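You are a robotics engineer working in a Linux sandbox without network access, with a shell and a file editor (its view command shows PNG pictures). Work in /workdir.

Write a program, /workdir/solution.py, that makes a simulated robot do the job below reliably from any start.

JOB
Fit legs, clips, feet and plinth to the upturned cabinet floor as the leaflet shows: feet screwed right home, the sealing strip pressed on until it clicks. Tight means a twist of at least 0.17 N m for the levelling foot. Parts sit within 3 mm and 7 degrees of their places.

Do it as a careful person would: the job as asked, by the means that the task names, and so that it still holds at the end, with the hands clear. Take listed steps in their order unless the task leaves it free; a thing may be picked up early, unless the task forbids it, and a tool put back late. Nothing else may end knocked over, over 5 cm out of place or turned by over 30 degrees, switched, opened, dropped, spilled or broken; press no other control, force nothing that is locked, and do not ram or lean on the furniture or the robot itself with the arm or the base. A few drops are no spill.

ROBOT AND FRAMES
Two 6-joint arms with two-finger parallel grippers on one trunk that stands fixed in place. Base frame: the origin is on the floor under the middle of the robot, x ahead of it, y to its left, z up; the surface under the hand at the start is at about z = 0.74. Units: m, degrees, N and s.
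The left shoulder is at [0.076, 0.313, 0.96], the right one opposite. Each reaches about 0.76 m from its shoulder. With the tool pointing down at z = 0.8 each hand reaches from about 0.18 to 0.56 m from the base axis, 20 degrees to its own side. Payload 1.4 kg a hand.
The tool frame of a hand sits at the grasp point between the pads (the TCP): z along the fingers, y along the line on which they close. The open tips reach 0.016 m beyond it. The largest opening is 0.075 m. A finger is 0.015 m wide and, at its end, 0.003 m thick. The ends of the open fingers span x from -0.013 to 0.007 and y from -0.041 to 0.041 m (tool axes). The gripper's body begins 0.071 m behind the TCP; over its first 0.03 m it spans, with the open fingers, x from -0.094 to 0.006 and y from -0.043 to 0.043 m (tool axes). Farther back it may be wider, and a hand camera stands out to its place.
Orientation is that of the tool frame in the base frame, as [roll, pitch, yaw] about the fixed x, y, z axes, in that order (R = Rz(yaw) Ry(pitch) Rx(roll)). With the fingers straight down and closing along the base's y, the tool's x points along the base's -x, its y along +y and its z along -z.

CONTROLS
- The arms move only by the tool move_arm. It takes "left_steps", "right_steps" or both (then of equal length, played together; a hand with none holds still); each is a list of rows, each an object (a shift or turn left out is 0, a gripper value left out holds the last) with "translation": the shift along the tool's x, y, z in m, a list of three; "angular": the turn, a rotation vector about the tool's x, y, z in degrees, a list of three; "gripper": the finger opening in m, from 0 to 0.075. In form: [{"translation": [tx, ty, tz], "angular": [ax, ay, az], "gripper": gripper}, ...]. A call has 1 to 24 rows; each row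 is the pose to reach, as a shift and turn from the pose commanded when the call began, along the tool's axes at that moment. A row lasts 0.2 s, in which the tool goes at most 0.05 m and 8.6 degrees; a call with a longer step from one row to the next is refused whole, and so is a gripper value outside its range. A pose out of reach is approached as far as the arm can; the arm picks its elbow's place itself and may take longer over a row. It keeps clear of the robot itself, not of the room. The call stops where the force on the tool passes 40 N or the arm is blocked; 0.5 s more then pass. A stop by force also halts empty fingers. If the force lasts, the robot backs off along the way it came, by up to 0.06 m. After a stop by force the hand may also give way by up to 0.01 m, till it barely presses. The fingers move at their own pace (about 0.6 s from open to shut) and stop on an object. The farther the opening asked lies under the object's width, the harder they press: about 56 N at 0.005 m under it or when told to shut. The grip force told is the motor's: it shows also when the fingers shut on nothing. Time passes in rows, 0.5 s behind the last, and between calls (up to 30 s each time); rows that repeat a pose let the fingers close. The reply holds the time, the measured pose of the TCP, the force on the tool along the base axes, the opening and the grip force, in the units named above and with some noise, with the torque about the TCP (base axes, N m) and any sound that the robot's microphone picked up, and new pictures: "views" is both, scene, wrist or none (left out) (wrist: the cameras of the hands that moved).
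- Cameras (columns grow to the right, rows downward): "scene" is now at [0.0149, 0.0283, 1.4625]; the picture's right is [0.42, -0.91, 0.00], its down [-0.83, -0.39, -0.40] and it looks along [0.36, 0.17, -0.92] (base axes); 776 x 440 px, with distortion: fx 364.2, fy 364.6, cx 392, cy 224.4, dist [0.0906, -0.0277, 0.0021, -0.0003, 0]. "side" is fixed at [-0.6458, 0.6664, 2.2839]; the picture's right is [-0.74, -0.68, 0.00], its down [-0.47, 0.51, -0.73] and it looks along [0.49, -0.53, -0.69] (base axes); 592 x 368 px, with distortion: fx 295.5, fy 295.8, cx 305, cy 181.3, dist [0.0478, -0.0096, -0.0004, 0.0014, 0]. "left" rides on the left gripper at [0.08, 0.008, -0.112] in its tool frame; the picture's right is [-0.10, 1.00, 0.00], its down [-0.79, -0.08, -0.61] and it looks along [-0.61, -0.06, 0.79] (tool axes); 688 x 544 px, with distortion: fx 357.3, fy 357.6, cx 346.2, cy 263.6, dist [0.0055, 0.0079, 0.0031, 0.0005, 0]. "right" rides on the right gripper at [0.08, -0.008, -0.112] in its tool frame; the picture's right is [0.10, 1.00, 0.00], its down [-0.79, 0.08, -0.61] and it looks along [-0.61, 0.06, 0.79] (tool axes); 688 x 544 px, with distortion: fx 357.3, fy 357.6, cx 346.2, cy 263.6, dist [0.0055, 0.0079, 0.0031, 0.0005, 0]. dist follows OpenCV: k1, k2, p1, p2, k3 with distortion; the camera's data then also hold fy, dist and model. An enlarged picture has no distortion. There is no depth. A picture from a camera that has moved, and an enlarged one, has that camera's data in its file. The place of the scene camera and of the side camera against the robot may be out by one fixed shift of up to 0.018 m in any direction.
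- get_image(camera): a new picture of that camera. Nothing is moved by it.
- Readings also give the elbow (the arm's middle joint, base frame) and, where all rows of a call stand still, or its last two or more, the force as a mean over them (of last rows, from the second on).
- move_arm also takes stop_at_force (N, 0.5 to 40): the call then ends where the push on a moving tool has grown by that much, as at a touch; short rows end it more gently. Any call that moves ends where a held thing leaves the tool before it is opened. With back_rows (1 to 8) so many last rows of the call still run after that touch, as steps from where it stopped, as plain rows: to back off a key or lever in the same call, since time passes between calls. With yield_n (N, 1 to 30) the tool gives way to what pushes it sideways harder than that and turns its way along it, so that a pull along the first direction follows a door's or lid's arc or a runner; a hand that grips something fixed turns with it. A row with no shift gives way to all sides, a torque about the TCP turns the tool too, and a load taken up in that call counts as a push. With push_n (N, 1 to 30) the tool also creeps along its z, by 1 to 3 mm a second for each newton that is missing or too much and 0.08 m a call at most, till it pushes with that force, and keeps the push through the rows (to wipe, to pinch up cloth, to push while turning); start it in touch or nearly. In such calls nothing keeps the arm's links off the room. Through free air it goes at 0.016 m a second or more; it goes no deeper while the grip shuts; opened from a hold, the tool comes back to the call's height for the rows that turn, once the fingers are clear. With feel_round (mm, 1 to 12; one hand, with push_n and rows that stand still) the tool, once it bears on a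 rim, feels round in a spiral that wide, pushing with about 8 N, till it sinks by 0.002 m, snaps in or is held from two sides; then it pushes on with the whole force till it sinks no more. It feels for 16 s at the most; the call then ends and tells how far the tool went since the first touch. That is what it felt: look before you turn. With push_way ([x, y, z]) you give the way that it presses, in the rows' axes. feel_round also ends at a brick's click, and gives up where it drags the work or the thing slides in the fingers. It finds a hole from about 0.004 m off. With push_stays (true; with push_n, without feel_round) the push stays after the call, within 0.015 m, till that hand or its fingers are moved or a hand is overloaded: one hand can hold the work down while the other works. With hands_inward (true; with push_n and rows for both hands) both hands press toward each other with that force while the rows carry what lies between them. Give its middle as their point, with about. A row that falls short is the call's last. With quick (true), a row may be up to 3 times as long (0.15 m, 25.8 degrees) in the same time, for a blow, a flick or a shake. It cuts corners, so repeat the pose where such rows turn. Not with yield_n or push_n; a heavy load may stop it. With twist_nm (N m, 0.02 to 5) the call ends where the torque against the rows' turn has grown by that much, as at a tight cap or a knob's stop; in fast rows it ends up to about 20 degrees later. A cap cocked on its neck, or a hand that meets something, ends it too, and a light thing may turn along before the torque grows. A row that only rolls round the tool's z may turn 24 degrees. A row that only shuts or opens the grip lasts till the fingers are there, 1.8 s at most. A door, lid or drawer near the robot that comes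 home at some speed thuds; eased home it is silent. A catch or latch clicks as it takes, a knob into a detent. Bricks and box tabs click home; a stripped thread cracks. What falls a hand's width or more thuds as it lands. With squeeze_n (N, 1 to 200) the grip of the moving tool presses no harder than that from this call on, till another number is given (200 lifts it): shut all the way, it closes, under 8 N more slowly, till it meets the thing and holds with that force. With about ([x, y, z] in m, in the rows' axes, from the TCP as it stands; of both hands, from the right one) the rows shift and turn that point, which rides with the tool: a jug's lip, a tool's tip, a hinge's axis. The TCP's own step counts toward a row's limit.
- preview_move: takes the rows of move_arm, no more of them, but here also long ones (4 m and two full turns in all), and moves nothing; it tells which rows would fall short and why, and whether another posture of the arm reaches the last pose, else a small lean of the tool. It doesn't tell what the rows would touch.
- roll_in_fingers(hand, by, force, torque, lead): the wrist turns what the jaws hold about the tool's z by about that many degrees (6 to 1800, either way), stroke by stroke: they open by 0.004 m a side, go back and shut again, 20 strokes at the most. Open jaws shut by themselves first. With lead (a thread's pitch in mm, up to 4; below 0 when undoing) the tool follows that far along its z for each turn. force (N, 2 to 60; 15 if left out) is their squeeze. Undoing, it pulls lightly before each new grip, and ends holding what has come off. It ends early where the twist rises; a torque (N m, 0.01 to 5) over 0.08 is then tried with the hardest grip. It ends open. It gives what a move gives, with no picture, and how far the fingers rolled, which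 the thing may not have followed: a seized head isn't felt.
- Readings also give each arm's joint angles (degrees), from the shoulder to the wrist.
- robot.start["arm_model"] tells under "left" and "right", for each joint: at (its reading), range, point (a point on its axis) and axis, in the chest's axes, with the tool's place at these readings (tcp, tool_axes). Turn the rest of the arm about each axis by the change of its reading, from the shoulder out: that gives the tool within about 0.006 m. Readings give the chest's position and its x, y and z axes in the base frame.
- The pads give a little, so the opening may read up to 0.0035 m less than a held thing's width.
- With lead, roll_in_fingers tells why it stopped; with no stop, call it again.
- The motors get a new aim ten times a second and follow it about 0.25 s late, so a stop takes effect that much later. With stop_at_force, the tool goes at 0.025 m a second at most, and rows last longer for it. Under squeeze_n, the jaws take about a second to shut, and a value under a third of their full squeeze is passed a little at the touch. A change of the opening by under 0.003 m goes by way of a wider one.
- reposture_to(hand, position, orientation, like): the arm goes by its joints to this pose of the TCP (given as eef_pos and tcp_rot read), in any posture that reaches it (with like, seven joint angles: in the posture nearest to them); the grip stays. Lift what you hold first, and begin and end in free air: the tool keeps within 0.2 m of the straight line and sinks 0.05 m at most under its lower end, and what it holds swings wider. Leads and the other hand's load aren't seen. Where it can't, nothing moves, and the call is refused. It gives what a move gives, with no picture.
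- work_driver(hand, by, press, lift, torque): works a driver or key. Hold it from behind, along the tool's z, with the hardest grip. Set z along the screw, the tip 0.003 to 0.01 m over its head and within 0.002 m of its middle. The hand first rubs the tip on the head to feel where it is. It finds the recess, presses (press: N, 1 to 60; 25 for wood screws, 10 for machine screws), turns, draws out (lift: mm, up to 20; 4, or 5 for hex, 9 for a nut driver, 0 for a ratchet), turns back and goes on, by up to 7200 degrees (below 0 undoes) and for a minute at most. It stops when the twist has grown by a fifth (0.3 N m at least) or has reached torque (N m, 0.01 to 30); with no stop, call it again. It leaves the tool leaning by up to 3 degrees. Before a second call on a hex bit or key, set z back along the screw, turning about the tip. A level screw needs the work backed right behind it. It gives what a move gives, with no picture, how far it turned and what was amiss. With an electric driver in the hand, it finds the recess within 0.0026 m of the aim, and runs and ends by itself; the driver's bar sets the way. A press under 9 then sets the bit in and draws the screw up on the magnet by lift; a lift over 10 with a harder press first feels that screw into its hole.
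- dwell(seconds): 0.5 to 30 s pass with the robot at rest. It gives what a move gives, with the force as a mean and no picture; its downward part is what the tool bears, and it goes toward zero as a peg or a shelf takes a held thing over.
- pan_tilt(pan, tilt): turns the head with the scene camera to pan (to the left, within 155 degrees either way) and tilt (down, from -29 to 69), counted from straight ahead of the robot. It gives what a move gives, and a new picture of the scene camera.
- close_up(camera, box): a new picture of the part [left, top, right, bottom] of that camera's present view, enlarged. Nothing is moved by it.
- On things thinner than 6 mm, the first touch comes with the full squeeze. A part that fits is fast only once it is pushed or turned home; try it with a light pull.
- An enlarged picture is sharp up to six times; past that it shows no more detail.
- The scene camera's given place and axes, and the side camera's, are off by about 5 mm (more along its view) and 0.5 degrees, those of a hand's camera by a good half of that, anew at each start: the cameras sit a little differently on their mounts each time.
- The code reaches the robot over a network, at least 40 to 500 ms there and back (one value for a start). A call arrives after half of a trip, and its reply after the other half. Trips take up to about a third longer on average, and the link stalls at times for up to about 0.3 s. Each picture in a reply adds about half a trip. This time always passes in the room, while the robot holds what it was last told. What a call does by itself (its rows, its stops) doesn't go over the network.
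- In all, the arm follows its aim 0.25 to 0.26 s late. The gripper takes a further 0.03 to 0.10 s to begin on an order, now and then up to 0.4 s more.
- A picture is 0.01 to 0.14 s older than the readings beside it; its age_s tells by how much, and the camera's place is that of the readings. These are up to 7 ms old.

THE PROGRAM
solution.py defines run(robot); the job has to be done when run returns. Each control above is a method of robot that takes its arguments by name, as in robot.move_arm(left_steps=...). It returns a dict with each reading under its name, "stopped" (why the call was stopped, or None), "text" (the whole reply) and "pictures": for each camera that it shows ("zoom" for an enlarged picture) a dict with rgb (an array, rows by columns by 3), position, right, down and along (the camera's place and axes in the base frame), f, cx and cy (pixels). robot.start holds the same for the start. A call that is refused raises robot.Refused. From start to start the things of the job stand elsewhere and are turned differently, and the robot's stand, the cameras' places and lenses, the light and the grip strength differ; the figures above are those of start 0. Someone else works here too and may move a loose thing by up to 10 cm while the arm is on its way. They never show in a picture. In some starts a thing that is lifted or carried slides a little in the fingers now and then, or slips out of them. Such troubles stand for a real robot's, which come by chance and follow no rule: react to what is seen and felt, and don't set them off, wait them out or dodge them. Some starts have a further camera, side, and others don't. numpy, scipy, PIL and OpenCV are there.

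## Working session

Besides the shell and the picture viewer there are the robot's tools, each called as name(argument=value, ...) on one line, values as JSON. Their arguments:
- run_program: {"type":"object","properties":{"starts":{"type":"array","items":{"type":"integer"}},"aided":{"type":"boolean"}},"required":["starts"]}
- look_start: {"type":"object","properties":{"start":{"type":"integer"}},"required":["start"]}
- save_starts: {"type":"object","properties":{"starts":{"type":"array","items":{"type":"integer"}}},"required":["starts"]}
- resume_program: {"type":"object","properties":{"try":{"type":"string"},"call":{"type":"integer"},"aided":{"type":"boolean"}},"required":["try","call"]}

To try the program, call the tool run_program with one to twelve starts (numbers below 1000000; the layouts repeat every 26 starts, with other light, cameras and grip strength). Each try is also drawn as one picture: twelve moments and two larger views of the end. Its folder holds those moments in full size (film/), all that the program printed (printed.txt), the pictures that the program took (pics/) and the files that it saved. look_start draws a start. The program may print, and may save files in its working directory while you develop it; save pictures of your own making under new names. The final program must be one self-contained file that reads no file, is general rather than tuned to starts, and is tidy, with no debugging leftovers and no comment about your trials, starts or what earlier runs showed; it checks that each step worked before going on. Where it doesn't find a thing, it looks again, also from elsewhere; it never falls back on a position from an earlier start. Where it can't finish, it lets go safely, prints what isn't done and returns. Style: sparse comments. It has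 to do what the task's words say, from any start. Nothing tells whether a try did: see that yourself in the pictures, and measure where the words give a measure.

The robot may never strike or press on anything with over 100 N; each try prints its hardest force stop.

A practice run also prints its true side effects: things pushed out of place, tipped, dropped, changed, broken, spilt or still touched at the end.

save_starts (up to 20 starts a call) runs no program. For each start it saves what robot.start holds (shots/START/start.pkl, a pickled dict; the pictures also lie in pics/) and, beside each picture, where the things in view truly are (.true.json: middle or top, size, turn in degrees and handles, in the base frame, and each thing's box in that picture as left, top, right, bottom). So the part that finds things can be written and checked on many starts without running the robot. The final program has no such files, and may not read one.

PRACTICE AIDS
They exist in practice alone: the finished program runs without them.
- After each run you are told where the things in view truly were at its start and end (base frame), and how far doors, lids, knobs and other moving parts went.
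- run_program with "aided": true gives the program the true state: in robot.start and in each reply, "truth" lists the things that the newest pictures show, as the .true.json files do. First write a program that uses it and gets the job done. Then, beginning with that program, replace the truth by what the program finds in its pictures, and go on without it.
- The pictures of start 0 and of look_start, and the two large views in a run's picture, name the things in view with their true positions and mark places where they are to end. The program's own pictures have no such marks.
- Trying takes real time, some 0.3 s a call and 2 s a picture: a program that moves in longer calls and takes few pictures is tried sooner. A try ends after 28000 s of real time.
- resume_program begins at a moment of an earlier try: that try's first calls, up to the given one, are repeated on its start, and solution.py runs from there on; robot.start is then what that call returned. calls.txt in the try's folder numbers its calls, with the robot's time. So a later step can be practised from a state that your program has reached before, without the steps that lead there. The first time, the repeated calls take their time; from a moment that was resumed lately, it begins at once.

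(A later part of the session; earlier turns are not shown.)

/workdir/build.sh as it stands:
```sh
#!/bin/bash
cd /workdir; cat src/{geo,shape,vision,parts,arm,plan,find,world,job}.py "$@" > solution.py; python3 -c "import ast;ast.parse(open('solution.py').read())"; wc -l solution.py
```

```bash
cd /workdir; cat src/world.py
```

```text
# ---------------------------------------------------------------- the table and the things on it

PARK = {'left': pose(rz(75) @ ry(180), (0.12, 0.58, 1.0)), 'right': pose(rz(-10) @ ry(180), (0.27, -0.34, 1.0))}
LADEN_PARK = {'left': pose(rz(20) @ ry(180), (0.32, 0.54, 1.02)), 'right': pose(rz(-10) @ ry(180), (0.36, -0.34, 1.02))}


class World:
    """What is known of the table and the things on it, and the looking that keeps it true."""

    def __init__(self, robot):
        self.robot = robot
        self.arms = {hand: Arm(robot, hand) for hand in SIDE}
        self.arms['left'].partner, self.arms['right'].partner = self.arms['right'], self.arms['left']
        self.slab, self.table, self.walls = (Frame(np.eye(4), None, SLAB) for _ in range(3))
        self.extent = np.zeros((0, 2))
        self.spread_table(np.array([[0.1, -0.6], [1.1, 0.95]]))
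        self.floor = self.head = self.whole = None
        self.anchors, self.fixtures, self.parts, self.studies = [], [], [], []

    @property
    def bodies(self):
        return [self.table, self.slab] + self.anchors + self.fixtures + self.parts

    def without(self, *bodies):
        return [body for body in self.bodies if body not in bodies]

    def loose(self, shape=None):
        return [part for part in self.parts if part.parent is None and shape in (None, part.shape)]

    def neighbours(self, part, within):
        spots = apply(part.pose, surface(part.shape))
        return [other for other in self.loose() if other is not part and Solids([other]).distance(spots, 1.0).min() < within]

    def missing(self, shape):
        return COUNT[shape] - sum(part.shape is shape for part in self.parts)

    def terrain(self, *without, mover=None, extra=()):
        """The obstacles; for an arm that is about to move, the other arm is one of them."""
        standing = self.without(self.table, self.slab, *without, *(arm.load for arm in self.arms.values()))
        overhead = [self.slab, self.walls]
        if mover is not None:
            other = mover.partner
            overhead += other.bodies + [other.load] * (other.load is not None)
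        return Terrain([*standing, *extra], overhead)

    def spread_table(self, corners):
        (x0, y0), (x1, y1) = corners / MM
        top = TABLE_Z / MM
        self.table.shape = block_shape(TABLE, ((x0 + 5, x1 - 5), (y0 + 5, y1 - 5), (top - 30, top)))
        self.walls.shape = block_shape(UNKNOWN, ((-200, 900), (y1 + 32, y1 + 300), (0, 1600)),
                                       ((-200, 900), (y0 - 300, y0 - 110), (0, 1600)))

    def measure_table(self, study):
        blue = (study.odds[TABLE] > study.odds[:ROBOT].max(0) + 2).astype(np.uint8)
        row, column = np.nonzero(cv2.morphologyEx(blue, cv2.MORPH_OPEN, np.ones((5, 5))))
        spots, eye = study.view.ground(2 * np.column_stack([column, row]), TABLE_Z)[:, :2], study.view.frame.pose[:3, 3]
        sharp = np.linalg.norm(spots - eye[:2], axis=1) < 1.6 * (eye[2] - TABLE_Z)
        if sharp.sum() > 500:
            spots = np.concatenate([self.extent, np.percentile(spots[sharp], (0.05, 99.95), 0)])
            self.extent = np.array([spots.min(0), spots.max(0)])
            self.spread_table(self.extent)

    def travel(self, arm, T, grip=None, extra=(), **options):
        if arm.adrift:
            arm.anchor()
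        terrain = self.terrain(mover=arm, extra=extra)
        path, depth = find_path(arm, arm.solve(T), terrain, arm.load, max(arm.width, grip or 0))
        LOG('travel', arm.hand, T[:3, 3], len(path), 'cut %.1f' % (depth * 1e3))  #D
        if depth > 0.012:
            raise Trouble(f'no clear way for the {arm.hand} arm')
        arm.trim[:] = 0
        aims = arm.aims(path)
        arm.send(aims + aims[-1:] * 2, grip, 1.0 if arm.load is None else 0.65, **options)

    def park(self, arm):
        T, grip = (PARK[arm.hand], OPEN) if arm.load is None else (LADEN_PARK[arm.hand], None)
        if gap(arm.pose, T)[0] > 0.06:
            self.travel(arm, T, grip)

    def still(self, view):
        """The view, and the arms in it, fixed as they stand now."""
        view.frame = Frame(view.frame.pose)
        view.hiders = [Frame(body.pose, None, body.shape) for arm in self.arms.values() for body in arm.bodies]
        view.hiders.append(Frame(self.slab.pose, None, SLAB_SHADE))
        return view

    def look(self, arm, again=True):
        """Takes a picture with a hand's camera, and corrects the arm and the floor's place by it."""
        if arm.picture is None:
            arm.send([arm.sent], views='wrist')
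        arm.expect_camera()
        view, camera, arm.picture = View(arm.picture, arm.camera), arm.camera, None
        view.hiders = [body for each in self.arms.values() for body in each.bodies]
        free = [camera] + self.anchors
        for anchor in self.anchors:
            anchor.expect(anchor.spread + level(0.03, 0.1))
        expected = [(frame.local, frame.spread) for frame in free]
        for width in (1, 2.5, 4):
            spread = (3 * camera.spread + spreads(0.5, 2)) * width
            search(view, trace([view], self.anchors, self.bodies), camera, spread, int(400 * width))
            traced = fit([view], self.anchors, self.bodies, free, (5, 3, 2), 400)
            (share, count), (floor_share, floor_count) = support(traced), support(traced, self.floor)
            LOG('look', arm.hand, 'sup %.2f %d floor %.2f %d' % (share, count, floor_share, floor_count), 'cam', tw(camera.prior, camera.local), 'floor', tw(self.floor.prior, self.floor.local)[2:5])  #D
            astray = floor_count > 50 and floor_share < 0.55
            if count >= 40 and share > 0.55 and not astray:
                arm.learn()
                break
            for frame, (local, spread) in zip(free, expected):
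                frame.local, frame.spread = local, spread
        else:
            if again and count >= 40:
                return self.look(arm, False)
            if astray:
                SHOT(view, traced, 'astray')  #D
                raise Trouble('the cabinet floor is not where it was')
        self.slab.local = blend(*(each.base for each in self.arms.values()), 0.5)
        view.traced = traced  #D
        return self.still(view)

    def find_floor(self, whole):
        turns = range(0, 360, 5) if self.floor is None else heading(self.floor.pose[:3, 0]) + np.arange(-45, 46, 3)
        return match_plan(plan_view(whole, TABLE_Z + 0.016), FLOOR, turns, TONES * EMPHASIS, cv2.TM_CCOEFF_NORMED)

    def find_boards(self, whole):
        tone = plan_view(whole, TABLE_Z + 0.012) / EMPHASIS
        x, y = ((self.floor.pose[:2, 3] - PLAN_CORNER) / PLAN_CELL).astype(int)
        around = tone[max(x - 40, 0):x + 60, max(y - 130, 0):y + 130].reshape(-1, 3)
        odds = likelihoods(tone - np.median(around[around[:, 1] < np.percentile(around[:, 1], 35)], 0) + TONES[TABLE])
        wood = np.subtract(*np.clip(odds[[WOOD, TABLE]] - odds.max(0) + 1.5, 0, 1)).astype(np.float32)
        paint = np.where(np.arange(len(TONES)) == WOOD, 1, -1)
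        for side in (1, -1):
            shape, half = board_shape(side), wood * ((np.arange(PLAN_SIZE[1]) - y) * side > 0)
            yield Frame(match_plan(half, shape, range(-130, -49, 3), paint, cv2.TM_CCORR), None, shape)

    def enlarged(self, whole):
        """A sharp view of the work area from the head."""
        corners = list(itertools.product((-0.25, 0.3), (-0.6, 0.62), (0, 0.06)))
        pixels = whole.project(self.floor.pose[:3, 3] + corners)[0]
        low, high = np.maximum(pixels.min(0), 0), np.minimum(pixels.max(0), whole.size - 1)
        size = whole.size * max((high - low) / 1.9 / whole.size)
        tiles = []
        for corner in itertools.product((0, 1), (0, 1)):
            first = np.clip(low + np.array(corner) * (high - low - size), 0, whole.size - size - 1)
            box = [int(edge) for edge in (*first, *(first + size))]
            tiles.append(self.robot.close_up(camera='scene', box=box)['pictures']['zoom'])
        return mosaic(whole, tiles, self.head)

    def overview(self):
        """Looks from the head, finds the floor and the boards, and returns the picture's study."""
        first = self.head is None
        if first:
            picture = self.robot.pan_tilt(pan=15, tilt=62)['pictures']['scene']
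            self.head = Frame(camera_pose(picture))
            self.head.expect(spreads(0.5, 12))
        else:
            picture = self.robot.get_image(camera='scene')['pictures']['scene']
            self.head.expect(self.head.spread + spreads(0.02, 0.2))
        whole = self.whole = View(picture, self.head)
        if first:
            self.floor = Frame(self.find_floor(whole), None, FLOOR)
            self.anchors = [self.floor, *self.find_boards(whole)]
        view = self.still(self.enlarged(whole))
        view.frame, known = self.head, [(frame, frame.local) for frame in [self.head] + self.anchors]
        for attempt in range(3):
            for anchor in self.anchors:
                anchor.expect(level(3, 8))
                search(view, trace([view], [anchor], self.bodies), anchor, anchor.spread)
                anchor.expect()
            traced = fit([view], self.anchors, self.bodies, [self.head] + self.anchors, (12, 6, 3, 2), 400)
            LOG('overview', ['%.2f %d' % support(traced, a) for a in self.anchors], self.floor.pose[:3, 3], heading(self.floor.pose[:3, 0]))  #D
            if support(traced, self.floor)[0] > 0.65:
                return Study(self.still(view), self.bodies)
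            self.floor.local = self.find_floor(whole)
        for frame, local in known:
            frame.local = local
        if first:
            self.floor = self.head = None
        raise Trouble('the cabinet floor was not found')

    def search_parts(self, shapes):
        for shape in shapes:
            for study in self.studies:
                study.explain(self.bodies)
            if self.missing(shape):
                self.parts += detect(shape, self.missing(shape), self.studies, self.bodies, self.terrain())

    def scan(self, arm, points, worth):
        """Looks at the worthiest of these points with a hand's camera, from high enough for all that may stand there."""
        cover = [Frame(np.eye(4), None, block_shape(UNKNOWN, ((0, 1100), (-600, 1000), (740, 858))))]
        for _, T in viewpoints(arm, points, worth, 0.36, self.terrain(mover=arm, extra=cover), Solids(self.bodies))[:1]:
            self.travel(arm, T, OPEN, cover * (min(arm.pose[2, 3], 0.89) > 0.88), views='wrist')
            self.studies.append(Study(self.look(arm), self.bodies))
            self.measure_table(self.studies[-1])

    def survey(self):
        """Finds where everything is: from the head, and with the hands' cameras as long as parts are missing."""
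        for arm in self.arms.values():
            self.park(arm)
        first, self.studies = not self.parts, []
        self.studies = [study := self.overview()]
        if first:
            self.measure_table(study)
            self.fixtures = []
            study.explain(self.bodies)
            self.fixtures = [Frame(sheet.pose, None, LEAFLET_STAND)
                             for sheet in detect(LEAFLET, 1, [study], self.bodies, self.terrain())]
        self.parts = [part for part in self.parts if part.parent not in (None, self.floor) or self.is_there(part, study)]
        self.search_parts([PLINTH] if first else COUNT)
        x, y = np.meshgrid(np.arange(-0.24, 0.27, 0.03), np.arange(-0.54, 0.6, 0.03))
        offsets = np.column_stack([x.ravel(), y.ravel(), np.full(x.size, 0.03)])
        points = self.floor.pose[:3, 3] + offsets
        in_front = self.terrain().height(points) < TABLE_Z + 0.13
        for attempt in range(3):
            if not first and not any(map(self.missing, COUNT)):
                break
            for arm in (self.arms['right'], self.arms['left']):
                if arm.load is None:
                    if first:
                        self.scan(arm, points, (abs(offsets) < 0.15).all(1) * 1.0)
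                    for _ in range(2):
                        worth = 0.25 ** sum(study.shows(points) for study in self.studies)
                        self.scan(arm, points, worth * in_front * (offsets[:, 1] * SIDE[arm.hand] < 0.05))
                    self.park(arm)
            if first:
                self.parts, first = [], False
            self.search_parts(COUNT)
        self.studies = []
        REPORT(self)  #D

    def is_there(self, part, study):
        """False where a picture should show a part and does not."""
        study.explain(self.without(part))
        evidence, area = study.judge(part)
        LOG('there', NAME[part.shape], part.middle, '%.2f %.0f' % (evidence / (area + 1e-9), area * 1e6)) if evidence < 0.3 * area else 0  #D
        return area < 0.015 * part.shape.radius or evidence > 0

    def close_up(self, part):
        """A sharp view of a part and the floor from the head, set by the floor."""
        corners = [apply(body.pose, body.shape.corners) for body in (part, self.floor)]
        pixels, size = self.whole.project(np.concatenate(corners))[0], self.whole.size
        box = np.clip([pixels.min(0) - 6, pixels.max(0) + 6], 0, size - 1).astype(int).ravel().tolist()
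        view = self.still(View(self.robot.close_up(camera='scene', box=box)['pictures']['zoom'], self.head))
        view.frame.expect(spreads(0.15, 2))
        traced = fit([view], [self.floor], self.bodies, [view.frame], (8, 4, 2), 400)
        LOG('close up', '%.2f %d' % support(traced), tw(view.frame.prior, view.frame.local))  #D
        view.traced = traced  #D
        return [view] if support(traced)[0] > 0.6 else []

    def views_of(self, arm, part):
        return [self.look(arm)] + (self.close_up(part) if part.shape.radius > 0.1 else [])

    def refit(self, views, part, spread):
        """Fits a part to fresh views, starting within a spread of where it is. Returns how well that went."""
        search(views[0], trace(views[:1], [part], self.bodies), part, spread)
        traced = fit(views, [part], self.bodies, [part], (6, 4, 2.5, 2))
        share, count = support(traced, within=1.6)
        if count < 12:
            share = 0.45 + edge_score(traced) / (sum(len(edges.trust) for edges in traced) + 1)
        LOG('refit', NAME[part.shape], '%.2f %d score %.0f' % (share, count, edge_score(traced)), tw(part.prior, part.local), 'sd', np.sqrt(np.diag(part.spread)) * [57, 57, 57, 1e3, 1e3, 1e3])  #D
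        for view in views: SHOT(view, traced, 'refit')  #D
        return share, edge_score(traced)

    def clearness(self, arm, part, T):
        """How many clear edge points of a part the hand's camera would see with the tool at T."""
        arm.camera.local, arm.lens.hiders = T @ inv(arm.tool.local), [arm.tool, *arm.fingers, Frame(self.slab.pose, None, SLAB_SHADE)]
        count = support(trace([arm.lens], [part], self.bodies))[1]
        arm.place_hand()
        return count

    def check_load(self, arm, doubtful=False):
        """Measures how the part lies in the hand."""
        part = arm.load
        views, results, middle = self.views_of(arm, part), [], apply(inv(arm.grasp), part.shape.middle)
        starts = [(arm.grasp, part.local, 2), (arm.grasp, part.local, 12)]
        others = [other.pose for other in lookalikes(part)]
        others += [shifted(part.pose, -slide * way_out(arm.pose)) for slide in (0.012, 0.024, 0.036)]
        starts += [(inv(T) @ arm.pose, inv(arm.pose) @ T, 4) for T in others]
        for grasp, local, width in starts:
            arm.hold(part, grasp)
            part.local = local
            share, score = self.refit(views, part, part.spread * width)
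            results.append((score - (4 + 0.1 * abs(score)) * bool(results), share, grasp, part.local))
            if results[0][1] > 0.75 and not doubtful:
                break
        _, share, grasp, local = max(results, key=lambda result: result[0])
        if share < 0.45:
            grasp, local = starts[0][:2]
        distance, turn = gap(grasp, inv(local))
        arm.mishaps += 2 * (np.linalg.norm(apply(local, part.shape.middle) - middle) > 0.016)
        arm.hold(part, grasp if distance < 0.006 and turn < 10 else inv(local))
        part.local = local
        if share < 0.45:
            raise Trouble(f'the {NAME[part.shape]} is not seen in the hand')

    def examine(self, arm, part, studies):
        """Finds a loose part again in a new close picture, together with the earlier ones if it has not moved."""
        shape, bodies, terrain = part.shape, self.without(part), self.terrain(part)
        study = Study(self.look(arm), bodies)
        if study.judge(part)[1] < 0.008 * shape.radius:
            LOG('examine: hidden')  #D
            return 0.0
        guesses = [Frame(part.pose, None, shape)]
        if shape.radius < 0.1 or not studies:
            guesses += study.guesses(shape, study.view.project(part.middle)[0], terrain)
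        studies.append(study)
        found, quality = best_guess(guesses, study, studies, bodies, terrain)
        evidence, area = study.judge(found)
        LOG('examine', NAME[shape], 'q %.2f ev %.2f' % (quality, evidence / (area + 1e-9)), 'moved', (found.middle - part.middle) * 1e3, '%.0f deg' % turn_between(shape, found.pose, part.pose), TRUTH(found))  #D
        SHOT(study.view, (lambda t: [e.match(2) for e in t] and t)(trace([study.view], [found], bodies + [found])), 'examine')  #D
        if quality < 0.9 or evidence < 0.1 * area:
            del studies[:-1]
            found = next(iter(detect(shape, 1, studies, bodies, terrain)), None)
            if found is None:
                self.parts.remove(part)
                raise Trouble(f'the {NAME[shape]} is not where it was')
        part.local = min((found.local @ same for same in SAME[shape]), key=lambda T: gap(T, part.local)[1])
        return quality

    def visit(self, arm, part):
        """Looks at a loose part from one side or several, until its pose is sure. Returns the pictures' studies."""
        studies, solids = [], Solids(self.without(part, self.slab) + [Frame(self.slab.pose, None, SLAB_SHADE)])
        self.park(arm.partner)
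        for attempt in range(3):
            points = apply(part.pose, surface(part.shape))
            options = viewpoints(arm, points, np.ones(len(points)), 0.15 + part.shape.radius, self.terrain(mover=arm), solids)
            if options:
                _, T = max(options[:20], key=lambda option: option[0] * self.clearness(arm, part, option[1]))
                self.travel(arm, T, OPEN, views='wrist')
                quality = self.examine(arm, part, studies)
                if quality > 1.5 and (len(studies) > 1 or part.pose[2, 2] > 0.995):
                    break
        return studies
```

```bash
cd /workdir; cat src/arm.py src/geo.py; cat exp/dry.py; cat tools/dryall.sh
```

```text
# ---------------------------------------------------------------- the arms

SIDE = {'left': -1.0, 'right': 1.0}
LOW = np.radians([-140, -88, 14, -88, -88, -118])
HIGH = np.radians([140, 118, 175, 88, 88, 118])
UPPER, FORE, BEND, WRIST = 0.264, 0.25224, math.radians(13.76), 0.074
TOOL = np.array([0.0439, 0.0, 0.166])
OPEN = 0.075
SLACK = np.radians([0.04, 0.15, 0.12, 0.45, 0.35, 0.55])
STIFFNESS = np.array([350, 350, 450, 33, 33, 33])

# What an arm's readings may be out by: the lean and place of its base, each joint's zero, its give
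# under weight and its play, the camera's seat, and a remainder that changes as the arm moves.
LEAN, PLACE, ZERO, GIVE, PLAY, SEAT, REST = (slice(*s) for s in (
    (0, 2), (2, 5), (5, 11), (11, 17), (17, 23), (23, 29), (29, 35)))
ERRORS, DOUBT = np.zeros(35), np.zeros(35)
ERRORS[GIVE], ERRORS[PLAY] = np.radians([0, 0.03, 0.05, 0.5, 0.4, 0.1]), math.radians(-0.06)
DOUBT[LEAN], DOUBT[PLACE], DOUBT[ZERO] = math.radians(0.8), 0.012, np.radians([1.2, 1, 1, 2.2, 2, 2])
DOUBT[GIVE], DOUBT[PLAY] = np.radians([0.01, 0.04, 0.08, 0.35, 0.3, 0.2]), math.radians(0.05)
DOUBT[SEAT], DOUBT[REST] = np.diag(spreads(0.3, (1.6, 1.6, 3.2))) ** 0.5, np.diag(spreads(0.12, 0.5)) ** 0.5


def root(hand):
    return np.array([0.06, -0.3 * SIDE[hand], 0.96])


def chain(hand, g):
    """The tool's pose, and the axis and a point of each joint, for one or many sets of joint angles."""
    turn, lift, elbow, wrist, yaw, roll = np.moveaxis(np.asarray(g)[..., None], -2, 0)
    out = np.concatenate([np.cos(turn), np.sin(turn), 0 * turn], -1)
    across = np.concatenate([-np.sin(turn), np.cos(turn), 0 * turn], -1)
    links = [np.sin(t) * out + np.cos(t) * UP for t in (lift, lift + elbow - BEND, lift + elbow + wrist)]
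    points = [root(hand) + 0 * out]
    for link in (0.02 * out, UPPER * links[0], FORE * links[1], WRIST * links[2], 0 * out):
        points.append(points[-1] + link)
    x = np.cross(across, links[2])
    y, z = np.cos(yaw) * across + np.sin(yaw) * links[2], np.cos(yaw) * links[2] - np.sin(yaw) * across
    T = np.zeros(out.shape[:-1] + (4, 4))
    T[..., :3, :3] = np.stack([np.cos(roll) * x + np.sin(roll) * y, np.cos(roll) * y - np.sin(roll) * x, z], -1)
    T[..., :3, 3], T[..., 3, 3] = points[5] + T[..., :3, :3] @ TOOL, 1
    return T, np.stack([UP + 0 * out, across, across, across, x, z], -2), np.stack(points, -2)


def inverse(hand, T):
    """Joint angles for one or many tool poses, and how many degrees they keep from their limits."""
    R = T[..., :3, :3]
    w = T[..., :3, 3] - R @ TOOL - root(hand)
    turn = np.arctan2(w[..., 1], w[..., 0])
    c, s = np.cos(turn)[..., None], np.sin(turn)[..., None]
    out, across = R[..., 0, :] * c + R[..., 1, :] * s, R[..., 1, :] * c - R[..., 0, :] * s
    pitch = np.arctan2(out[..., 2], R[..., 2, 2]) % (2 * math.pi)
    pitch = np.where(pitch > 5.3, pitch - 2 * math.pi, pitch)
    r, h = np.hypot(w[..., 0], w[..., 1]) - 0.02 - WRIST * np.sin(pitch), w[..., 2] - WRIST * np.cos(pitch)
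    cosine = (r * r + h * h - UPPER ** 2 - FORE ** 2) / (2 * UPPER * FORE)
    bend = np.arccos(np.clip(cosine, -1, 1))
    lift = np.arctan2(r, h) - np.arctan2(FORE * np.sin(bend), UPPER + FORE * np.cos(bend))
    g = np.stack([turn, lift, bend + BEND, pitch - lift - bend - BEND,
                  -np.arcsin(np.clip(across[..., 2], -1, 1)), np.arctan2(across[..., 0], across[..., 1])], -1)
    room = np.degrees(np.minimum(g - LOW, HIGH - g))
    room[..., 2] = np.minimum(room[..., 2], 200 * (1 - cosine) - 4)
    room[..., 0] = np.minimum(room[..., 0], 500 * (np.hypot(w[..., 0], w[..., 1]) - 0.09))
    return g, room.min(-1)


def jacobian(axes, points, p):
    """Turn and shift at point p for each joint, in the base's axes."""
    return np.concatenate([axes, np.cross(axes, p - points)], 1).T


def weight_torques(hand, g):
    T, axes, points = chain(hand, g)
    masses = [(1.3, points[1:3].mean(0)), (1.0, points[2:4].mean(0)), (0.5, points[3:5].mean(0)),
              (0.9, points[5] + T[:3, :3] @ [0.005, 0, 0.05])]
    return sum(-9.8 * mass * jacobian(axes, points, p)[5] * (np.arange(6) <= i + 1 + (i == 3))
               for i, (mass, p) in enumerate(masses))


def read_pose(reply, hand):
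    turn = Rotation.from_euler('xyz', reply[hand + '_tcp_rot'], degrees=True)
    return pose(turn.as_matrix(), reply[hand + '_eef_pos'])


class Trouble(Exception):
    """A step did not go as it should."""


class Stopped(Trouble):
    """The robot ended a move early."""


class Arm:
    """One arm. Poses are true ones: its pictures teach it what its readings are out by."""

    def __init__(self, robot, hand):
        self.robot, self.hand = robot, hand
        self.errors, self.spread = ERRORS.copy(), np.diag(DOUBT ** 2)
        self.mount = inv(read_pose(robot.start, hand)) @ camera_pose(robot.start['pictures'][hand])
        self.camera = Frame(np.eye(4))
        self.tool = Frame(inv(self.mount), self.camera, HAND)
        self.lens = View(robot.start['pictures'][hand], self.camera)
        self.fingers = [Frame(np.eye(4), self.tool, finger_shape(side)) for side in (-1, 1)]
        self.links = [Frame(np.eye(4), None, block_shape(ROBOT, ((-half, half), (-half, half), (-back, length))))
                      for half, back, length in ((55, 70, 310), (48, 45, 285), (45, 35, 110))]
        self.bodies = [self.tool] + self.fingers + self.links
        self.load, self.grasp, self.mishaps, self.exit, self.heard, self.partner = None, None, 0, [], '', None
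        self.way, self.lead, self.trim, self.adrift = np.zeros(6), np.zeros(6), np.zeros(6), True
        self.g = self.goal = self.sent = self.seen_at = inverse(hand, read_pose(robot.start, hand))[0]
        self.read(robot.start)

    def read(self, reply):
        g = inverse(self.hand, read_pose(reply, self.hand))[0]
        lag, moved = self.sent - g, g - self.g
        self.way = np.where(abs(moved) > 0.003, np.sign(np.where(abs(lag) > 0.002, lag, moved)), self.way)
        self.g, self.reply, self.picture = g, reply, reply.get('pictures', {}).get(self.hand)
        self.width, self.grip_force = reply[self.hand + '_width'], reply[self.hand + '_grasp_force']
        self.force, self.moment = (np.array(reply[self.hand + key]) for key in ('_ft_force', '_moment'))
        self.place_hand()

    def place_hand(self):
        mount = twisted(self.mount, self.errors[SEAT])
        self.camera.local, self.tool.local = self.truly(self.g, self.way) @ mount, inv(mount)
        for side, finger in zip((-1, 1), self.fingers):
            finger.local = at(0, side * self.width / 2 / MM)
        _, axes, points = chain(self.hand, self.g + self.errors[ZERO])
        for link, a, b in zip(self.links, points[1:], points[2:]):
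            link.local = self.base @ pose(np.stack([np.cross(axes[1], unit(b - a)), axes[1], unit(b - a)], 1), a)

    @property
    def pose(self):
        return self.tool.pose

    @property
    def base(self):
        return pose(rot([*self.errors[LEAN], 0]), root(self.hand) + self.errors[PLACE]) @ pose(None, -root(self.hand))

    def is_near(self, T):
        distance, turn = gap(self.pose, T)
        return distance < 0.022 and turn < 20

    def excess(self, g, way):
        return self.errors[ZERO] + self.errors[GIVE] * weight_torques(self.hand, g) + self.errors[PLAY] * way

    def truly(self, g, way=0):
        return twisted(self.base @ chain(self.hand, g + self.excess(g, way))[0], self.errors[REST])

    def roughly(self, T):
        """Joint readings for many true poses, and their room, leaving out the small errors."""
        g, room = inverse(self.hand, inv(self.base) @ T)
        g = g - self.errors[ZERO]
        return g, np.minimum(room, np.degrees(np.minimum(g - LOW, HIGH - g).min(-1)))

    def bones(self, T):
        """Points along the arm from the elbow to the wrist, with the tool at T."""
        points = apply(self.base, chain(self.hand, self.solve(T))[2])
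        return np.vstack([np.linspace(points[2], points[3], 6), points[4]])

    def solve(self, T, way=0):
        true = inverse(self.hand, inv(self.base) @ T @ inv(twisted(np.eye(4), self.errors[REST])))[0]
        return true - self.excess(true - self.errors[ZERO], way)

    def sensitivity(self):
        """How the camera's pose, in its own axes, goes with the errors."""
        C = inv(self.base) @ self.camera.pose
        _, axes, points = chain(self.hand, self.g + self.excess(self.g, self.way))
        own = np.kron(np.eye(2), C[:3, :3].T)
        joints = own @ jacobian(axes, points, C[:3, 3])
        T = inv(self.base) @ self.pose
        return np.hstack([own @ jacobian(np.eye(3)[:2], root(self.hand), C[:3, 3]), own[:, 3:], joints,
                          joints * weight_torques(self.hand, self.g), joints * self.way, np.eye(6),
                          own @ jacobian(T[:3, :3].T, T[:3, 3], C[:3, 3]), own[:, 3:] @ T[:3, :3]])

    def expect_camera(self):
        kept = math.exp(-0.03 - np.linalg.norm(self.g - self.seen_at) / 0.5)
        self.errors[REST] *= kept
        self.spread[REST] *= kept
        self.spread[:, REST] *= kept
        self.spread[REST, REST] += np.diag((1 - kept ** 2) * DOUBT[REST] ** 2)
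        self.seen_at = self.g
        self.place_hand()
        J = self.sensitivity()
        self.camera.expect(J @ self.spread @ J.T)
        self.gain = self.spread @ J.T @ self.camera.weight

    def learn(self):
        """Takes the camera's fitted pose into the errors."""
        fitted, gain, before = self.camera.local, self.gain, self.camera.weight
        news = np.linalg.inv(self.camera.spread) - before
        news = news @ np.linalg.inv(np.eye(6) + spreads(0.06, 0.2) @ news)
        self.spread = self.spread - gain @ (np.linalg.inv(before) - np.linalg.inv(before + news)) @ gain.T
        self.spread = (self.spread + self.spread.T) / 2
        for _ in range(3):
            self.place_hand()
            self.errors = self.errors + gain @ twist(self.camera.local, fitted)
        self.place_hand()

    def send(self, aims, grip=None, pace=1.0, **options):
        """Moves through the joint aims, at a share of the full pace."""
        rows, last = [], self.sent
        for aim in np.clip(aims, LOW - 0.015, HIGH + 0.015):
            count = 1
            while True:
                steps = last + np.arange(count + 1)[:, None] / count * (aim - last)
                poses = chain(self.hand, steps)[0]
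                load = max(max(d / 0.047, a / 8.2) for d, a in map(gap, poses, poses[1:]))
                load = max(load, abs(steps[1] - last).max() / 0.19) / pace
                if load <= 1:
                    break
                count = max(count + 1, int(count * load))
            rows += zip(steps[1:], poses[1:])
            last = aim
        while rows:
            start = chain(self.hand, self.sent)[0]
            steps = []
            for g, T in rows[:24]:
                step = twist(start, T)
                if np.linalg.norm(step[:3]) > 2.6:
                    break
                steps.append({'translation': step[3:].tolist(), 'angular': np.degrees(step[:3]).tolist()})
                if grip is not None:
                    steps[-1]['gripper'] = float(np.clip(grip, 0, OPEN))
                self.sent = g
            rows = rows[len(steps):]
            asked = {key: value for key, value in options.items() if key != 'views' or not rows}
            self.read(self.robot.move_arm(**{self.hand + '_steps': steps}, **asked))
            self.heard += self.reply['text'].lower()
            short = 'out of reach' in self.reply['text'] or gap(*chain(self.hand, [self.g, self.sent])[0])[0] > 0.035
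            if self.reply['stopped'] or short:
                self.partner.read(self.reply)
                for arm in (self, self.partner):
                    arm.sent, arm.goal, arm.trim, arm.adrift = arm.g, arm.g, np.zeros(6), True
                raise Stopped(f"the {self.hand} arm stopped: {self.reply['stopped'] or 'out of reach'}")
            if self.load is not None and self.width < 0.006:
                raise Trouble(f'the {NAME[self.load.shape]} slipped out of the hand')

    def anchor(self):
        """Makes the robot's commanded pose a known one again. Needs free air."""
        T = chain(self.hand, self.g)[0]
        angles = Rotation.from_matrix(T[:3, :3]).as_euler('xyz', degrees=True)
        try:
            reply = self.robot.reposture_to(hand=self.hand, position=T[:3, 3].tolist(), orientation=angles.tolist(),
                                            like=self.reply[self.hand + '_joint angles'])
        except self.robot.Refused:
            return
        self.sent = self.goal = self.g
        self.trim, self.adrift = np.zeros(6), False
        self.read(reply)

    def aims(self, goals):
        """Joint aims for these joint goals, led by what the joints' friction holds back."""
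        aims, turned = [], self.goal
        for g in goals:
            moving = abs(g - turned) > 0.0026
            self.lead = np.where(moving, np.sign(g - turned), self.lead)
            turned = np.where(moving | (self.lead * (g - turned) > 0), g, turned)
            aims.append(g + self.lead * (SLACK - self.errors[PLAY]) + self.trim)
        self.goal = turned
        return aims

    def follow(self, poses, grip=None, rest=1, **options):
        aims = self.aims([self.solve(T) for T in poses])
        self.send(aims + aims[-1:] * rest, grip, **options)

    def line(self, T, step=0.012, **options):
        start = self.truly(self.goal)
        distance, turn = gap(start, T)
        count = int(max(distance / step, turn / (step * 250))) + 1
        self.follow([blend(start, T, (i + 1) / count) for i in range(count)], **options)

    def correct(self, T, point, share=0.75):
        """Trims the three big joints by the miss of a point of the tool. Returns the miss."""
        spot = apply(self.pose, point)
        miss = apply(T, point) - spot
        J = jacobian(*chain(self.hand, self.g)[1:], spot)[3:, :3]
        self.trim[:3] = np.clip(self.trim[:3] + share * np.linalg.solve(J.T @ J + 0.001 * np.eye(3), J.T @ miss),
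                                -0.02, 0.02)
        return miss

    def steer(self, poses, point=(0, 0, 0)):
        """Creeps through poses in free air, so that the joints keep their way while it trims. Returns the last miss."""
        for T in poses:
            self.line(T, 0.006)
            miss = self.correct(T, point)
        return miss

    def press(self, T, force, point=(0, 0, 0), **options):
        """Holds the pose while a point of the tool pushes with this force on what stops it."""
        aim = self.aims([self.solve(T)])[0]
        give = jacobian(*chain(self.hand, aim)[1:], apply(T, point))[3:].T @ force / STIFFNESS
        self.send([aim + give * share for share in (0.3, 0.6, 0.85, 1, 1)], **options)

    def grip(self, width, **options):
        self.send([self.sent] * 2, width, **options)

    def settle(self, T, point=(0, 0, 0), within=0.0006):
        """Works a point of the tool to its place in free air."""
        for _ in range(4):
            miss = apply(T, point) - apply(self.pose, point)
            if np.linalg.norm(miss * [1, 1, 0.5]) < within:
                break
            self.correct(T, point)
            self.follow([T])

    def hold(self, part, grasp):
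        part.parent, part.local, self.load, self.grasp = self.tool, inv(grasp), part, grasp
        part.expect(spreads((1.5, 4, 1.5), (2.5, 1, 2.5), part.local) + spreads((0.01, 0.01, 10 * (part.shape is LEG) + 0.01), 0.01))

    def withdraw(self, **options):
        """Leaves the place where it worked by the way noted for that."""
        while self.exit:
            self.line(self.exit.pop(), 0.008, **({} if self.exit else options))
        if self.adrift:
            self.anchor()
import contextlib
import functools
import itertools
import math

import cv2
import numpy as np
from scipy.spatial import ConvexHull, KDTree
from scipy.spatial.distance import cdist
from scipy.spatial.transform import Rotation

cv2.setNumThreads(1)

MM = 0.001
UP = np.array([0.0, 0.0, 1.0])


# ---------------------------------------------------------------- geometry

def unit(v):
    v = np.asarray(v, float)
    return v / (np.linalg.norm(v, axis=-1, keepdims=True) + 1e-12)


def rot(vector):
    return cv2.Rodrigues(np.array(vector, float))[0]


def rot_vector(R):
    return Rotation.from_matrix(R).as_rotvec()


def rx(degrees):
    return rot([math.radians(degrees), 0, 0])


def ry(degrees):
    return rot([0, math.radians(degrees), 0])


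def rz(degrees):
    return rot([0, 0, math.radians(degrees)])


def pose(R=None, p=(0, 0, 0)):
    T = np.eye(4)
    if R is not None:
        T[:3, :3] = R
    T[:3, 3] = p
    return T


def at(x=0.0, y=0.0, z=0.0):
    return pose(None, (x * MM, y * MM, z * MM))


def inv(T):
    return pose(T[:3, :3].T, -T[:3, :3].T @ T[:3, 3])


def apply(T, points):
    return np.asarray(points) @ T[:3, :3].T + T[:3, 3]


def carried(poses, points):
    return points @ np.swapaxes(poses[..., :3, :3], -1, -2) + poses[..., None, :3, 3]


def shifted(T, shift):
    return pose(T[:3, :3], T[:3, 3] + shift)


def twist(A, B):
    """Turn and shift from pose A to pose B, in A's axes."""
    D = inv(A) @ B
    return np.concatenate([rot_vector(D[:3, :3]), D[:3, 3]])


def twisted(T, step):
    return T @ pose(rot(step[:3]), step[3:])


def gap(A, B):
    """Distance (m) and angle (degrees) between two poses."""
    step = twist(A, B)
    return float(np.linalg.norm(step[3:])), math.degrees(np.linalg.norm(step[:3]))


def blend(A, B, share):
    return twisted(A, share * twist(A, B))


def angle(a, b):
    return math.degrees(math.acos(np.clip(unit(a) @ unit(b), -1, 1)))


def heading(v):
    return math.degrees(math.atan2(v[1], v[0]))


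def align(a, b):
    """The least turn that takes direction a to direction b."""
    return rot(unit(np.cross(a, b)) * math.radians(angle(a, b)))


def weights(turn, shift):
    """Information matrix for spreads in degrees and mm, one or three of each."""
    spread = np.concatenate([np.radians(np.broadcast_to(turn, 3)), np.broadcast_to(shift, 3) * MM])
    return np.diag(spread ** -2.0)


def spreads(turn, shift, T=np.eye(4)):
    """Covariance, in the axes of pose T, of a turn and a shift with these spreads along the outer axes."""
    R = T[:3, :3].T
    carry = np.block([[R, np.zeros((3, 3))], [R @ np.cross(np.eye(3), T[:3, 3]).T, R]])
    return carry @ np.linalg.inv(weights(turn, shift)) @ carry.T
exec(open('/workdir/exp/lib.py').read())
import inspect
class Dry:
    class Refused(Exception): pass
    def __init__(s): s.n=0; s.last={'t':0}; s.truth=[]; s.floor=None; s.t=0; s.tot=0
    def bind(s,job):
        s.job=job; s.T={h:chain(h,a.sent)[0] for h,a in job.world.arms.items()}; s.w={h:a.width for h,a in job.world.arms.items()}
    def reply(s,stopped=None):
        r={'t':s.t,'stopped':stopped,'text':'','pictures':{}}
        for h,T in s.T.items():
            r.update({h+'_eef_pos':T[:3,3],h+'_tcp_rot':Rotation.from_matrix(T[:3,:3]).as_euler('xyz',degrees=True),h+'_ft_force':[0,0,0],h+'_moment':[0,0,0.6*(s.tot>1090)],h+'_width':s.w[h],h+'_grasp_force':0,h+'_joint angles':[0]*7})
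        s.n+=1; s.last=r; return r
    def reposture_to(s,hand,position,orientation,like):
        s.T[hand]=pose(Rotation.from_euler('xyz',orientation,degrees=True).as_matrix(),position); return s.reply()
    def move_arm(s,**kw):
        h='left' if 'left_steps' in kw else 'right'; rows=kw[h+'_steps']; T0=s.T[h]; s.t+=0.5; assert 1<=len(rows)<=24
        for r in rows:
            T=twisted(T0,np.r_[np.radians(r['angular']),r['translation']]); d,a=gap(s.T[h],T); assert d<0.05 and a<8.6; s.T[h]=T; s.t+=0.2
            if inverse(h,T)[1]<-1.2: print('   !!! out of range',h,np.degrees(inverse(h,T)[0]),[f.function for f in inspect.stack()[1:7]]); break
            if s.w[h]==0.047: s.tot+=a
            if 'gripper' in r:
                s.w[h]=r['gripper']
                if r['gripper']==0:
                    for f in inspect.stack(0):
                        if f.function=='shut': s.w[h]=f.frame.f_locals['grasp'].widths-0.002
                        if f.function=='screw': s.w[h]=0.047
                        if f.function=='scoop': s.w[h]=0.015
                        if f.function=='recover': s.w[h]=s.job.world.arms[h].width
        if 'twist_nm' not in kw and not any(f.function=='screw' for f in inspect.stack(0)): s.tot=0
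        return s.reply()
World.look=lambda *a:None; World.examine=lambda *a:2; World.check_load=lambda *a:None; World.views_of=lambda *a:[]; World.refit=lambda *a:(1,1)
World.survey=lambda s:[s.park(a) for a in s.arms.values()]
_scr=Job.screw
def screw(s,slot): DEV.robot.tot=0; return _scr(s,slot)
Job.screw=screw
QUIET=len(sys.argv)>2
if QUIET:
    _L=LOG
    def LOG(*a):
        if a[0]=='travel':
            if float(a[-1].split()[1])>0: _L(*a)
        elif a[0] in ('TROUBLE','SCREW') or (a[0]=='DELIVER' and (len({o[0] for o in a[3]})>1 or min(o[1] for o in a[3])>12)) or (a[0]=='FETCH' and float(a[4].split()[1])>14): _L(*a[:5])
path=sorted(glob.glob(f'/workdir/runs/{sys.argv[1]}/cp*.pkl'))[0] if '.pkl' not in sys.argv[1] else '/workdir/runs/'+sys.argv[1]
r=DEV.robot=Dry(); DEV.shots=False; job=restore(r,path); r.bind(job); World.clearness=lambda *a:1; DEV.world=job.world
t=time.time(); job.run(); print(sys.argv[1],'calls',r.n,'sim %.0f cpu %.0f'%(r.t,time.time()-t))
#!/bin/bash
cd /workdir; for r in "$@"; do echo $r; done | xargs -P2 -I{} sh -c 'python3 exp/dry.py {} q 2>&1 | sed "s/  */ /g" | cut -c1-150 > out/dry_{}.txt'
for r in "$@"; do cat out/dry_$r.txt | grep -v "SCREW\|All parts\|FETCH" ; done
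```

```bash
cd /workdir; ./build.sh exp/dev.py exp/harness.py; cat exp/harness.py; cat exp/lib.py; ls runs/020_start25/*.pkl; (python3 exp/dry.py 020_start25 2>&1 | sed "s/  */ /g" | cut -c1-170 | grep -v "entry\|stage\|stroke" | tail -60)
```

```text
2626 solution.py

# ======== dev hooks
class DEV: robot = None; n = 0; shots = True; t0 = time.process_time(); truth = []
TRUE_NAMES = {LEG: 'cabinet leg', CLIP: 'plinth clip', FOOT: 'levelling foot', PLINTH: 'plinth', STRIP: 'sealing strip', FLOOR: 'cabinet floor'}
def LOG(*a):
    r = DEV.robot
    print('[%d %.0f]' % (r.n, r.last.get('t', 0)) if r is not None else '', *a, flush=True)
def SHOT(view, traced, tag):
    if DEV.robot is None or not DEV.shots: return
    DEV.n += 1; cv2.imwrite('d%03d_c%d_%s.jpg' % (DEV.n, DEV.robot.n, tag), draw(view, list(traced or []) + list(getattr(view, 'traced', [])))[..., ::-1], [cv2.IMWRITE_JPEG_QUALITY, 85])
def HEARD(arm): return [l for l in arm.reply['text'].split('\n') if not l.startswith(('t:', 'left', 'right', 'chest', 'head', 'truth'))and len(l) < 200] or ''
def TRUTH(part):
    r = DEV.robot
    if r is None: return ''
    T = [t for t in r.truth if t['name'] == TRUE_NAMES[part.shape]]
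    if not T: return 'truth: none'
    t = min(T, key=lambda t: np.linalg.norm(np.array(t['centre']) - part.middle))
    f = r.floor; w = DEV.world.floor
    d = np.array(t['centre']) - part.middle if f is None else apply(w.pose @ inv(truth_pose(f, FLOOR)), t['centre']) - part.middle
    return 'truth: d %s tilt %.0f/%.0f' % ((d * 1e3).round(0), t['tilt'], angle(part.pose[:3, 2], UP))
def REPORT(world):
    LOG('REPORT cpu %.0f' % (time.process_time() - DEV.t0), 'extent', world.extent.ravel(), 'missing', {NAME[s]: world.missing(s) for s in COUNT if world.missing(s)})
    for p in world.loose(): LOG('   ', NAME[p.shape], p.middle, TRUTH(p))
def DEBUG(*a): pass
def KNOWN(robot): return dict(robot=robot, LEG=LEG, CLIP=CLIP, FOOT=FOOT, PLINTH=PLINTH, STRIP=STRIP, FLOOR=FLOOR, HAND=HAND, SLAB=SLAB, LEAFLET_STAND=LEAFLET_STAND)
CLASSES = ('Frame', 'Arm', 'Shape', 'World', 'Slot', 'Job', 'Planner', 'View', 'Grasps')
def CHECKPOINT(job):
    r = DEV.robot
    if r is None or not DEV.shots: return
    known = {id(v): k for k, v in KNOWN(r).items()}
    for a in job.world.arms.values(): a.reply = {**a.reply, 'pictures': {}}
    for w in [job.world.whole] + [a.lens for a in job.world.arms.values()]: w.rgb = w.smooth = w.tones = None
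    with open('cp%04d.pkl' % r.n, 'wb') as f:
        P = pickle.Pickler(f)
        P.persistent_id = lambda o: known.get(id(o)) or (('class', o.__name__) if isinstance(o, type) and o.__name__ in CLASSES else None)
        P.dump(job)
def restore(robot, path):
    U = pickle.Unpickler(open(path, 'rb')); K = {**KNOWN(robot), 'grasps': None}
    U.persistent_load = lambda k: globals()[k[1]] if isinstance(k, tuple) else K[k]
    job = U.load(); A = job.world.arms
    if not hasattr(A['left'], 'partner'):
        A['left'].partner, A['right'].partner = A['right'], A['left']; A['left'].mishaps = A['right'].mishaps = 0
        job.world.spread_table(job.world.extent); job.world.slab.shape = SLAB
        for s in job.slots:
            n = Slot(job.world, s.shape, s.seat); s.stages, s.step, s.way_in, s.free_turn, s.clicked = n.stages, n.step, n.way_in, FREE_TURN, False
    return job
def ONTROUBLE(job):
    e = sys.exc_info()[1]; tb = traceback.extract_tb(e.__traceback__)
    LOG('TROUBLE', e, '<-', ' '.join('%s:%d' % (f.name, f.lineno) for f in tb[1:]))
PATIENCE = 4
def run(robot):
    import contextlib, resource, json
    robot = DEV.robot = Logged(robot)
    with open('out.txt', 'w') as f, contextlib.redirect_stdout(f):
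        try:
            if robot.start['t'] > 1:
                path = open('/workdir/resume.txt').read().strip(); job = restore(robot, path); robot.n = int(path[-8:-4])
            else: job = Job(robot)
            DEV.world = job.world; job.run()
        except Exception: traceback.print_exc(file=f)
        LOG('END cpu %.0f mem %d' % (time.process_time() - DEV.t0, resource.getrusage(0).ru_maxrss // 1024))
    L = open('out.txt').read().split('\n')
    print('\n'.join([l.split('<-')[0][:90] for l in L if 'TROUBLE' in l][:6] + L[-3:]))
import os,sys
os.environ['OMP_NUM_THREADS']=os.environ['OPENBLAS_NUM_THREADS']='1'
for f in ['src/geo.py','src/shape.py','src/vision.py','src/parts.py','src/arm.py','src/plan.py','src/find.py','src/world.py','src/job.py','exp/dev.py','exp/harness.py']:
    if os.path.exists('/workdir/'+f): exec(compile(open('/workdir/'+f).read(),'/workdir/'+f,'exec'))
import pickle,time,glob,json
def load(run,pics=True):
    f=open(f'/workdir/runs/{run}/log.pkl','rb'); L=[]
    while True:
        try: e=pickle.load(f)
        except (EOFError,pickle.UnpicklingError): break
        L+=e if isinstance(e,list) else [e]
    if pics:
        for e in L: unpack(e)
    return L
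def unpack(e):
    for p in e['pictures'].values():
        if 'jpg' in p and 'rgb' not in p: p['rgb']=cv2.imdecode(p['jpg'],1)[...,::-1].copy()
    return e
def tile(ims,cols,name='a',w=None):
    if w: ims=[cv2.resize(i,(w,int(i.shape[0]*w/i.shape[1])),interpolation=cv2.INTER_AREA) for i in ims]
    h=max(i.shape[0] for i in ims); w=max(i.shape[1] for i in ims)
    S=np.zeros((h*((len(ims)+cols-1)//cols),w*cols,3),np.uint8)
    for k,i in enumerate(ims): S[(k//cols)*h:(k//cols)*h+i.shape[0],(k%cols)*w:(k%cols)*w+i.shape[1]]=i
    cv2.imwrite('/workdir/out/'+name+'.png',S[...,::-1])
def at_call(run,n):
    """job restored from the last checkpoint before call n, and the log"""
    L=load(run,False); cps=[p for p in sorted(glob.glob(f'/workdir/runs/{run}/cp*.pkl')) if int(p[-8:-4])<=n]
    class R: pass
    r=R(); r.n=int(cps[-1][-8:-4]); r.last=L[r.n]; r.truth=[]; r.floor=None; r.Refused=KeyError
    job=restore(r,cps[-1]); DEV.robot=r; DEV.shots=False; DEV.world=job.world
    for h,a in job.world.arms.items():
        if not hasattr(a,'lens'): a.lens=View(unpack(L[0])['pictures'][h],a.camera)
    return job,L,r
def feed(job,L,r,n):
    """plays the logged arm readings up to call n; returns the arm that moved last"""
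    arm=None
    while r.n<n:
        r.n+=1; e=L[r.n]
        if 't' in e: r.last=e
        if e.get('truth') and e['pictures']: r.truth=e['truth']; r.floor=next((t for t in e['truth'] if t['name']=='cabinet floor'),r.floor)
        for h,a in job.world.arms.items():
            if h+'_steps' in e['kw']:
                st=e['kw'][h+'_steps'][-1]; a.sent=inverse(h,twisted(chain(h,a.sent)[0],np.r_[np.radians(st['angular']),st['translation']]))[0]; a.goal=a.sent
                a.read(unpack(e) if r.n==n else {**e,'pictures':{}}); arm=a
                if e['stopped']: a.sent=a.goal=a.g
            if e['call']=='reposture_to' and e['kw']['hand']==h: a.sent=a.goal=inverse(h,pose(Rotation.from_euler('xyz',e['kw']['orientation'],degrees=True).as_matrix(),e['kw']['position']))[0]
    return arm
runs/020_start25/cp0019.pkl
runs/020_start25/log.pkl
[459 790] at [ 0.06 0.3 -0.38 -1.02 -1.11 0.3 ] [0 0 0]
[460 791] shut 47.0 of 49.0 0 [0 0 0]
[461 793] DELIVER foot right [('insert', inf), ('set_down', 16.2), ('hand_over', inf)]
[461 793] travel right [0.36 0.02 0.83] 2 cut 0.0
[468 810] FETCH foot [0.37 0.02 0.76] left cost 7.0 truth: none
[468 810] travel right [ 0.27 -0.34 1. ] 1 cut 0.0
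[469 814] travel left [ 0.38 -0.01 0.82] 2 cut 0.0
[470 820] plan left cost 7.0 grasp [-0. -1.5 26.6] w 49/61 tilt in part 30 world 30 take 3.3
[470 820] travel left [0.36 0.02 0.83] 2 cut 0.0
[476 829] at [-0.26 0.31 0.61 -0.04 -0.09 -0.04] [0 0 0]
[477 830] shut 47.0 of 49.0 0 [0 0 0]
[478 832] DELIVER foot left [('insert', 3.5)]
[478 832] travel left [0.59 0.15 0.9 ] 1 cut 0.0
[490 846] FITTED foot truth: none
[490 846] SCREW left 120 tilt 40
[490 846] travel left [0.59 0.15 0.91] 2 cut 0.0
[566 984] TIGHT truth: none
[566 984] FETCH plinth [0.5 0.78 0.76] left cost inf truth: none
[566 984] travel left [0.45 0.63 0.86] 2 cut 0.0
[567 988] travel left [0.4 0.71 0.93] 1 cut 0.0
[568 990] travel left [0.43 0.65 0.86] 1 cut 0.0
[569 993] travel left [0.48 0.71 0.83] 2 cut 0.0
[577 1003] under [ 0.59 0.04 1.09 1.66 -1.62 -0.24] [0 0 0]
[578 1004] shut 15.0 0 [0 0 0]
[579 1007] DELIVER plinth left [('insert', inf), ('set_down', inf), ('hand_over', 33.6)]
[579 1007] travel left [ 0.36 -0.01 0.99] 2 cut 0.0
[581 1015] travel right [ 0.36 -0.14 1.01] 1 cut 0.0
[586 1023] reach [ 0.3 0.1 -0. -0.47 -0.01 0.03] [0 0 0]
[587 1024] shut 14.0 of 16.0 0 [0 0 0]
[589 1027] travel left [0.12 0.58 1. ] 1 cut 0.0
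[591 1033] DELIVER plinth right [('insert', inf), ('set_down', inf), ('hand_over', 40.5)]
[591 1033] travel right [0.33 0.07 1.02] 1 cut 0.0
[592 1038] travel left [0.19 0.09 0.95] 3 cut 0.0
[598 1052] reach [-0.1 0.39 0.41 -0. -0.23 -0.14] [0 0 0]
[599 1053] shut 14.0 of 16.0 0 [0 0 0]
[601 1056] travel right [ 0.27 -0.34 1. ] 2 cut 0.0
[602 1059] DELIVER plinth left [('insert', 23.3), ('set_down', inf), ('hand_over', 30.6)]
[602 1059] travel left [0.37 0.4 0.89] 4 cut 68.8
Trouble: no clear way for the left arm
[602 1059] TROUBLE no clear way for the left arm <- advance:242 deliver:367 insert:429 travel:72
[604 1061] travel left [0.32 0.54 1.02] 2 cut 0.0
[606 1071] DELIVER plinth left [('insert', 29.3), ('set_down', inf), ('hand_over', 30.8)]
[606 1071] travel left [0.37 0.4 0.89] 4 cut 21.9
Trouble: no clear way for the left arm
[606 1071] TROUBLE no clear way for the left arm <- advance:242 deliver:367 insert:429 travel:72
[608 1072] DELIVER plinth left [('set_down', inf)]
Trouble: no place for the plinth
[608 1072] TROUBLE no place for the plinth <- advance:242 deliver:366
[610 1074] DELIVER plinth left [('set_down', 17.9)]
[610 1074] travel left [0.32 0.39 0.87] 2 cut 27.6
Trouble: no clear way for the left arm
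[610 1074] TROUBLE no clear way for the left arm <- advance:242 deliver:367 set_down:380 travel:72
[612 1076] DELIVER plinth left [('set_down', inf)]
Trouble: no place for the plinth
[612 1076] TROUBLE no place for the plinth <- advance:242 deliver:366
[614 1078] DELIVER plinth left [('set_down', 81.8)]
[614 1078] travel left [0.31 0.14 0.87] 2 cut 0.0
[621 1091] travel left [0.12 0.58 1. ] 2 cut 0.0
Not done: plinth, sealing strip
020_start25 calls 623 sim 1097 cpu 45
```

```bash
cd /workdir; cat tools/ter.py | head -40; python3 tools/ter.py 020_start25:0.4,0.3 020_start15:0.4,0.2 020_start5:0.4,0.2 2>&1 | tail -5; ls runs/020_start25 runs/020_start25/film 2>/dev/null | head -40
```

```text
exec(open('/workdir/exp/lib.py').read())
def termap(job,part,half=0.14,px=400):
    w=job.world; c=part.middle; u=np.linspace(half,-half,px); pts=np.stack(np.meshgrid(c[0]+u,c[1]+u,indexing='ij'),-1)
    h=w.terrain(part).height(pts)-TABLE_Z; hp=Terrain([part],[w.slab]).height(pts)-TABLE_Z
    im=cv2.applyColorMap(np.clip(np.sqrt(np.maximum(h,0)/0.15)*255,0,255).astype(np.uint8),cv2.COLORMAP_VIRIDIS)[...,::-1].copy()
    im[hp>0.001]=np.stack([255+0*hp,np.clip(hp*4000,0,255),np.clip(hp*4000,0,255)],-1)[hp>0.001]
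    return im
if __name__=='__main__':
    ims=[]
    for a in sys.argv[1:]:
        run,xy=a.split(':'); path=sorted(glob.glob(f'/workdir/runs/{run}/cp*.pkl'))[-1] if '.pkl' not in run else '/workdir/runs/'+run
        job=restore(None,path); p=min(job.world.parts,key=lambda q:np.linalg.norm(q.middle[:2]-eval(xy)))
        im=termap(job,p); cv2.putText(im,a[4:],(4,16),0,.5,(255,255,255),1); ims.append(im)
    tile(ims,4)
runs/020_start25:
calls.txt
cp0019.pkl
film
film.png
log.pkl
out.txt
pics
printed.txt
solution.py

runs/020_start25/film:
00_0s.png
01_5s.png
02_5s.png
03_9s.png
04_19s.png
05_27s.png
06_27s.png
07_32s.png
08_39s.png
09_48s.png
10_48s.png
11_53s.png
```

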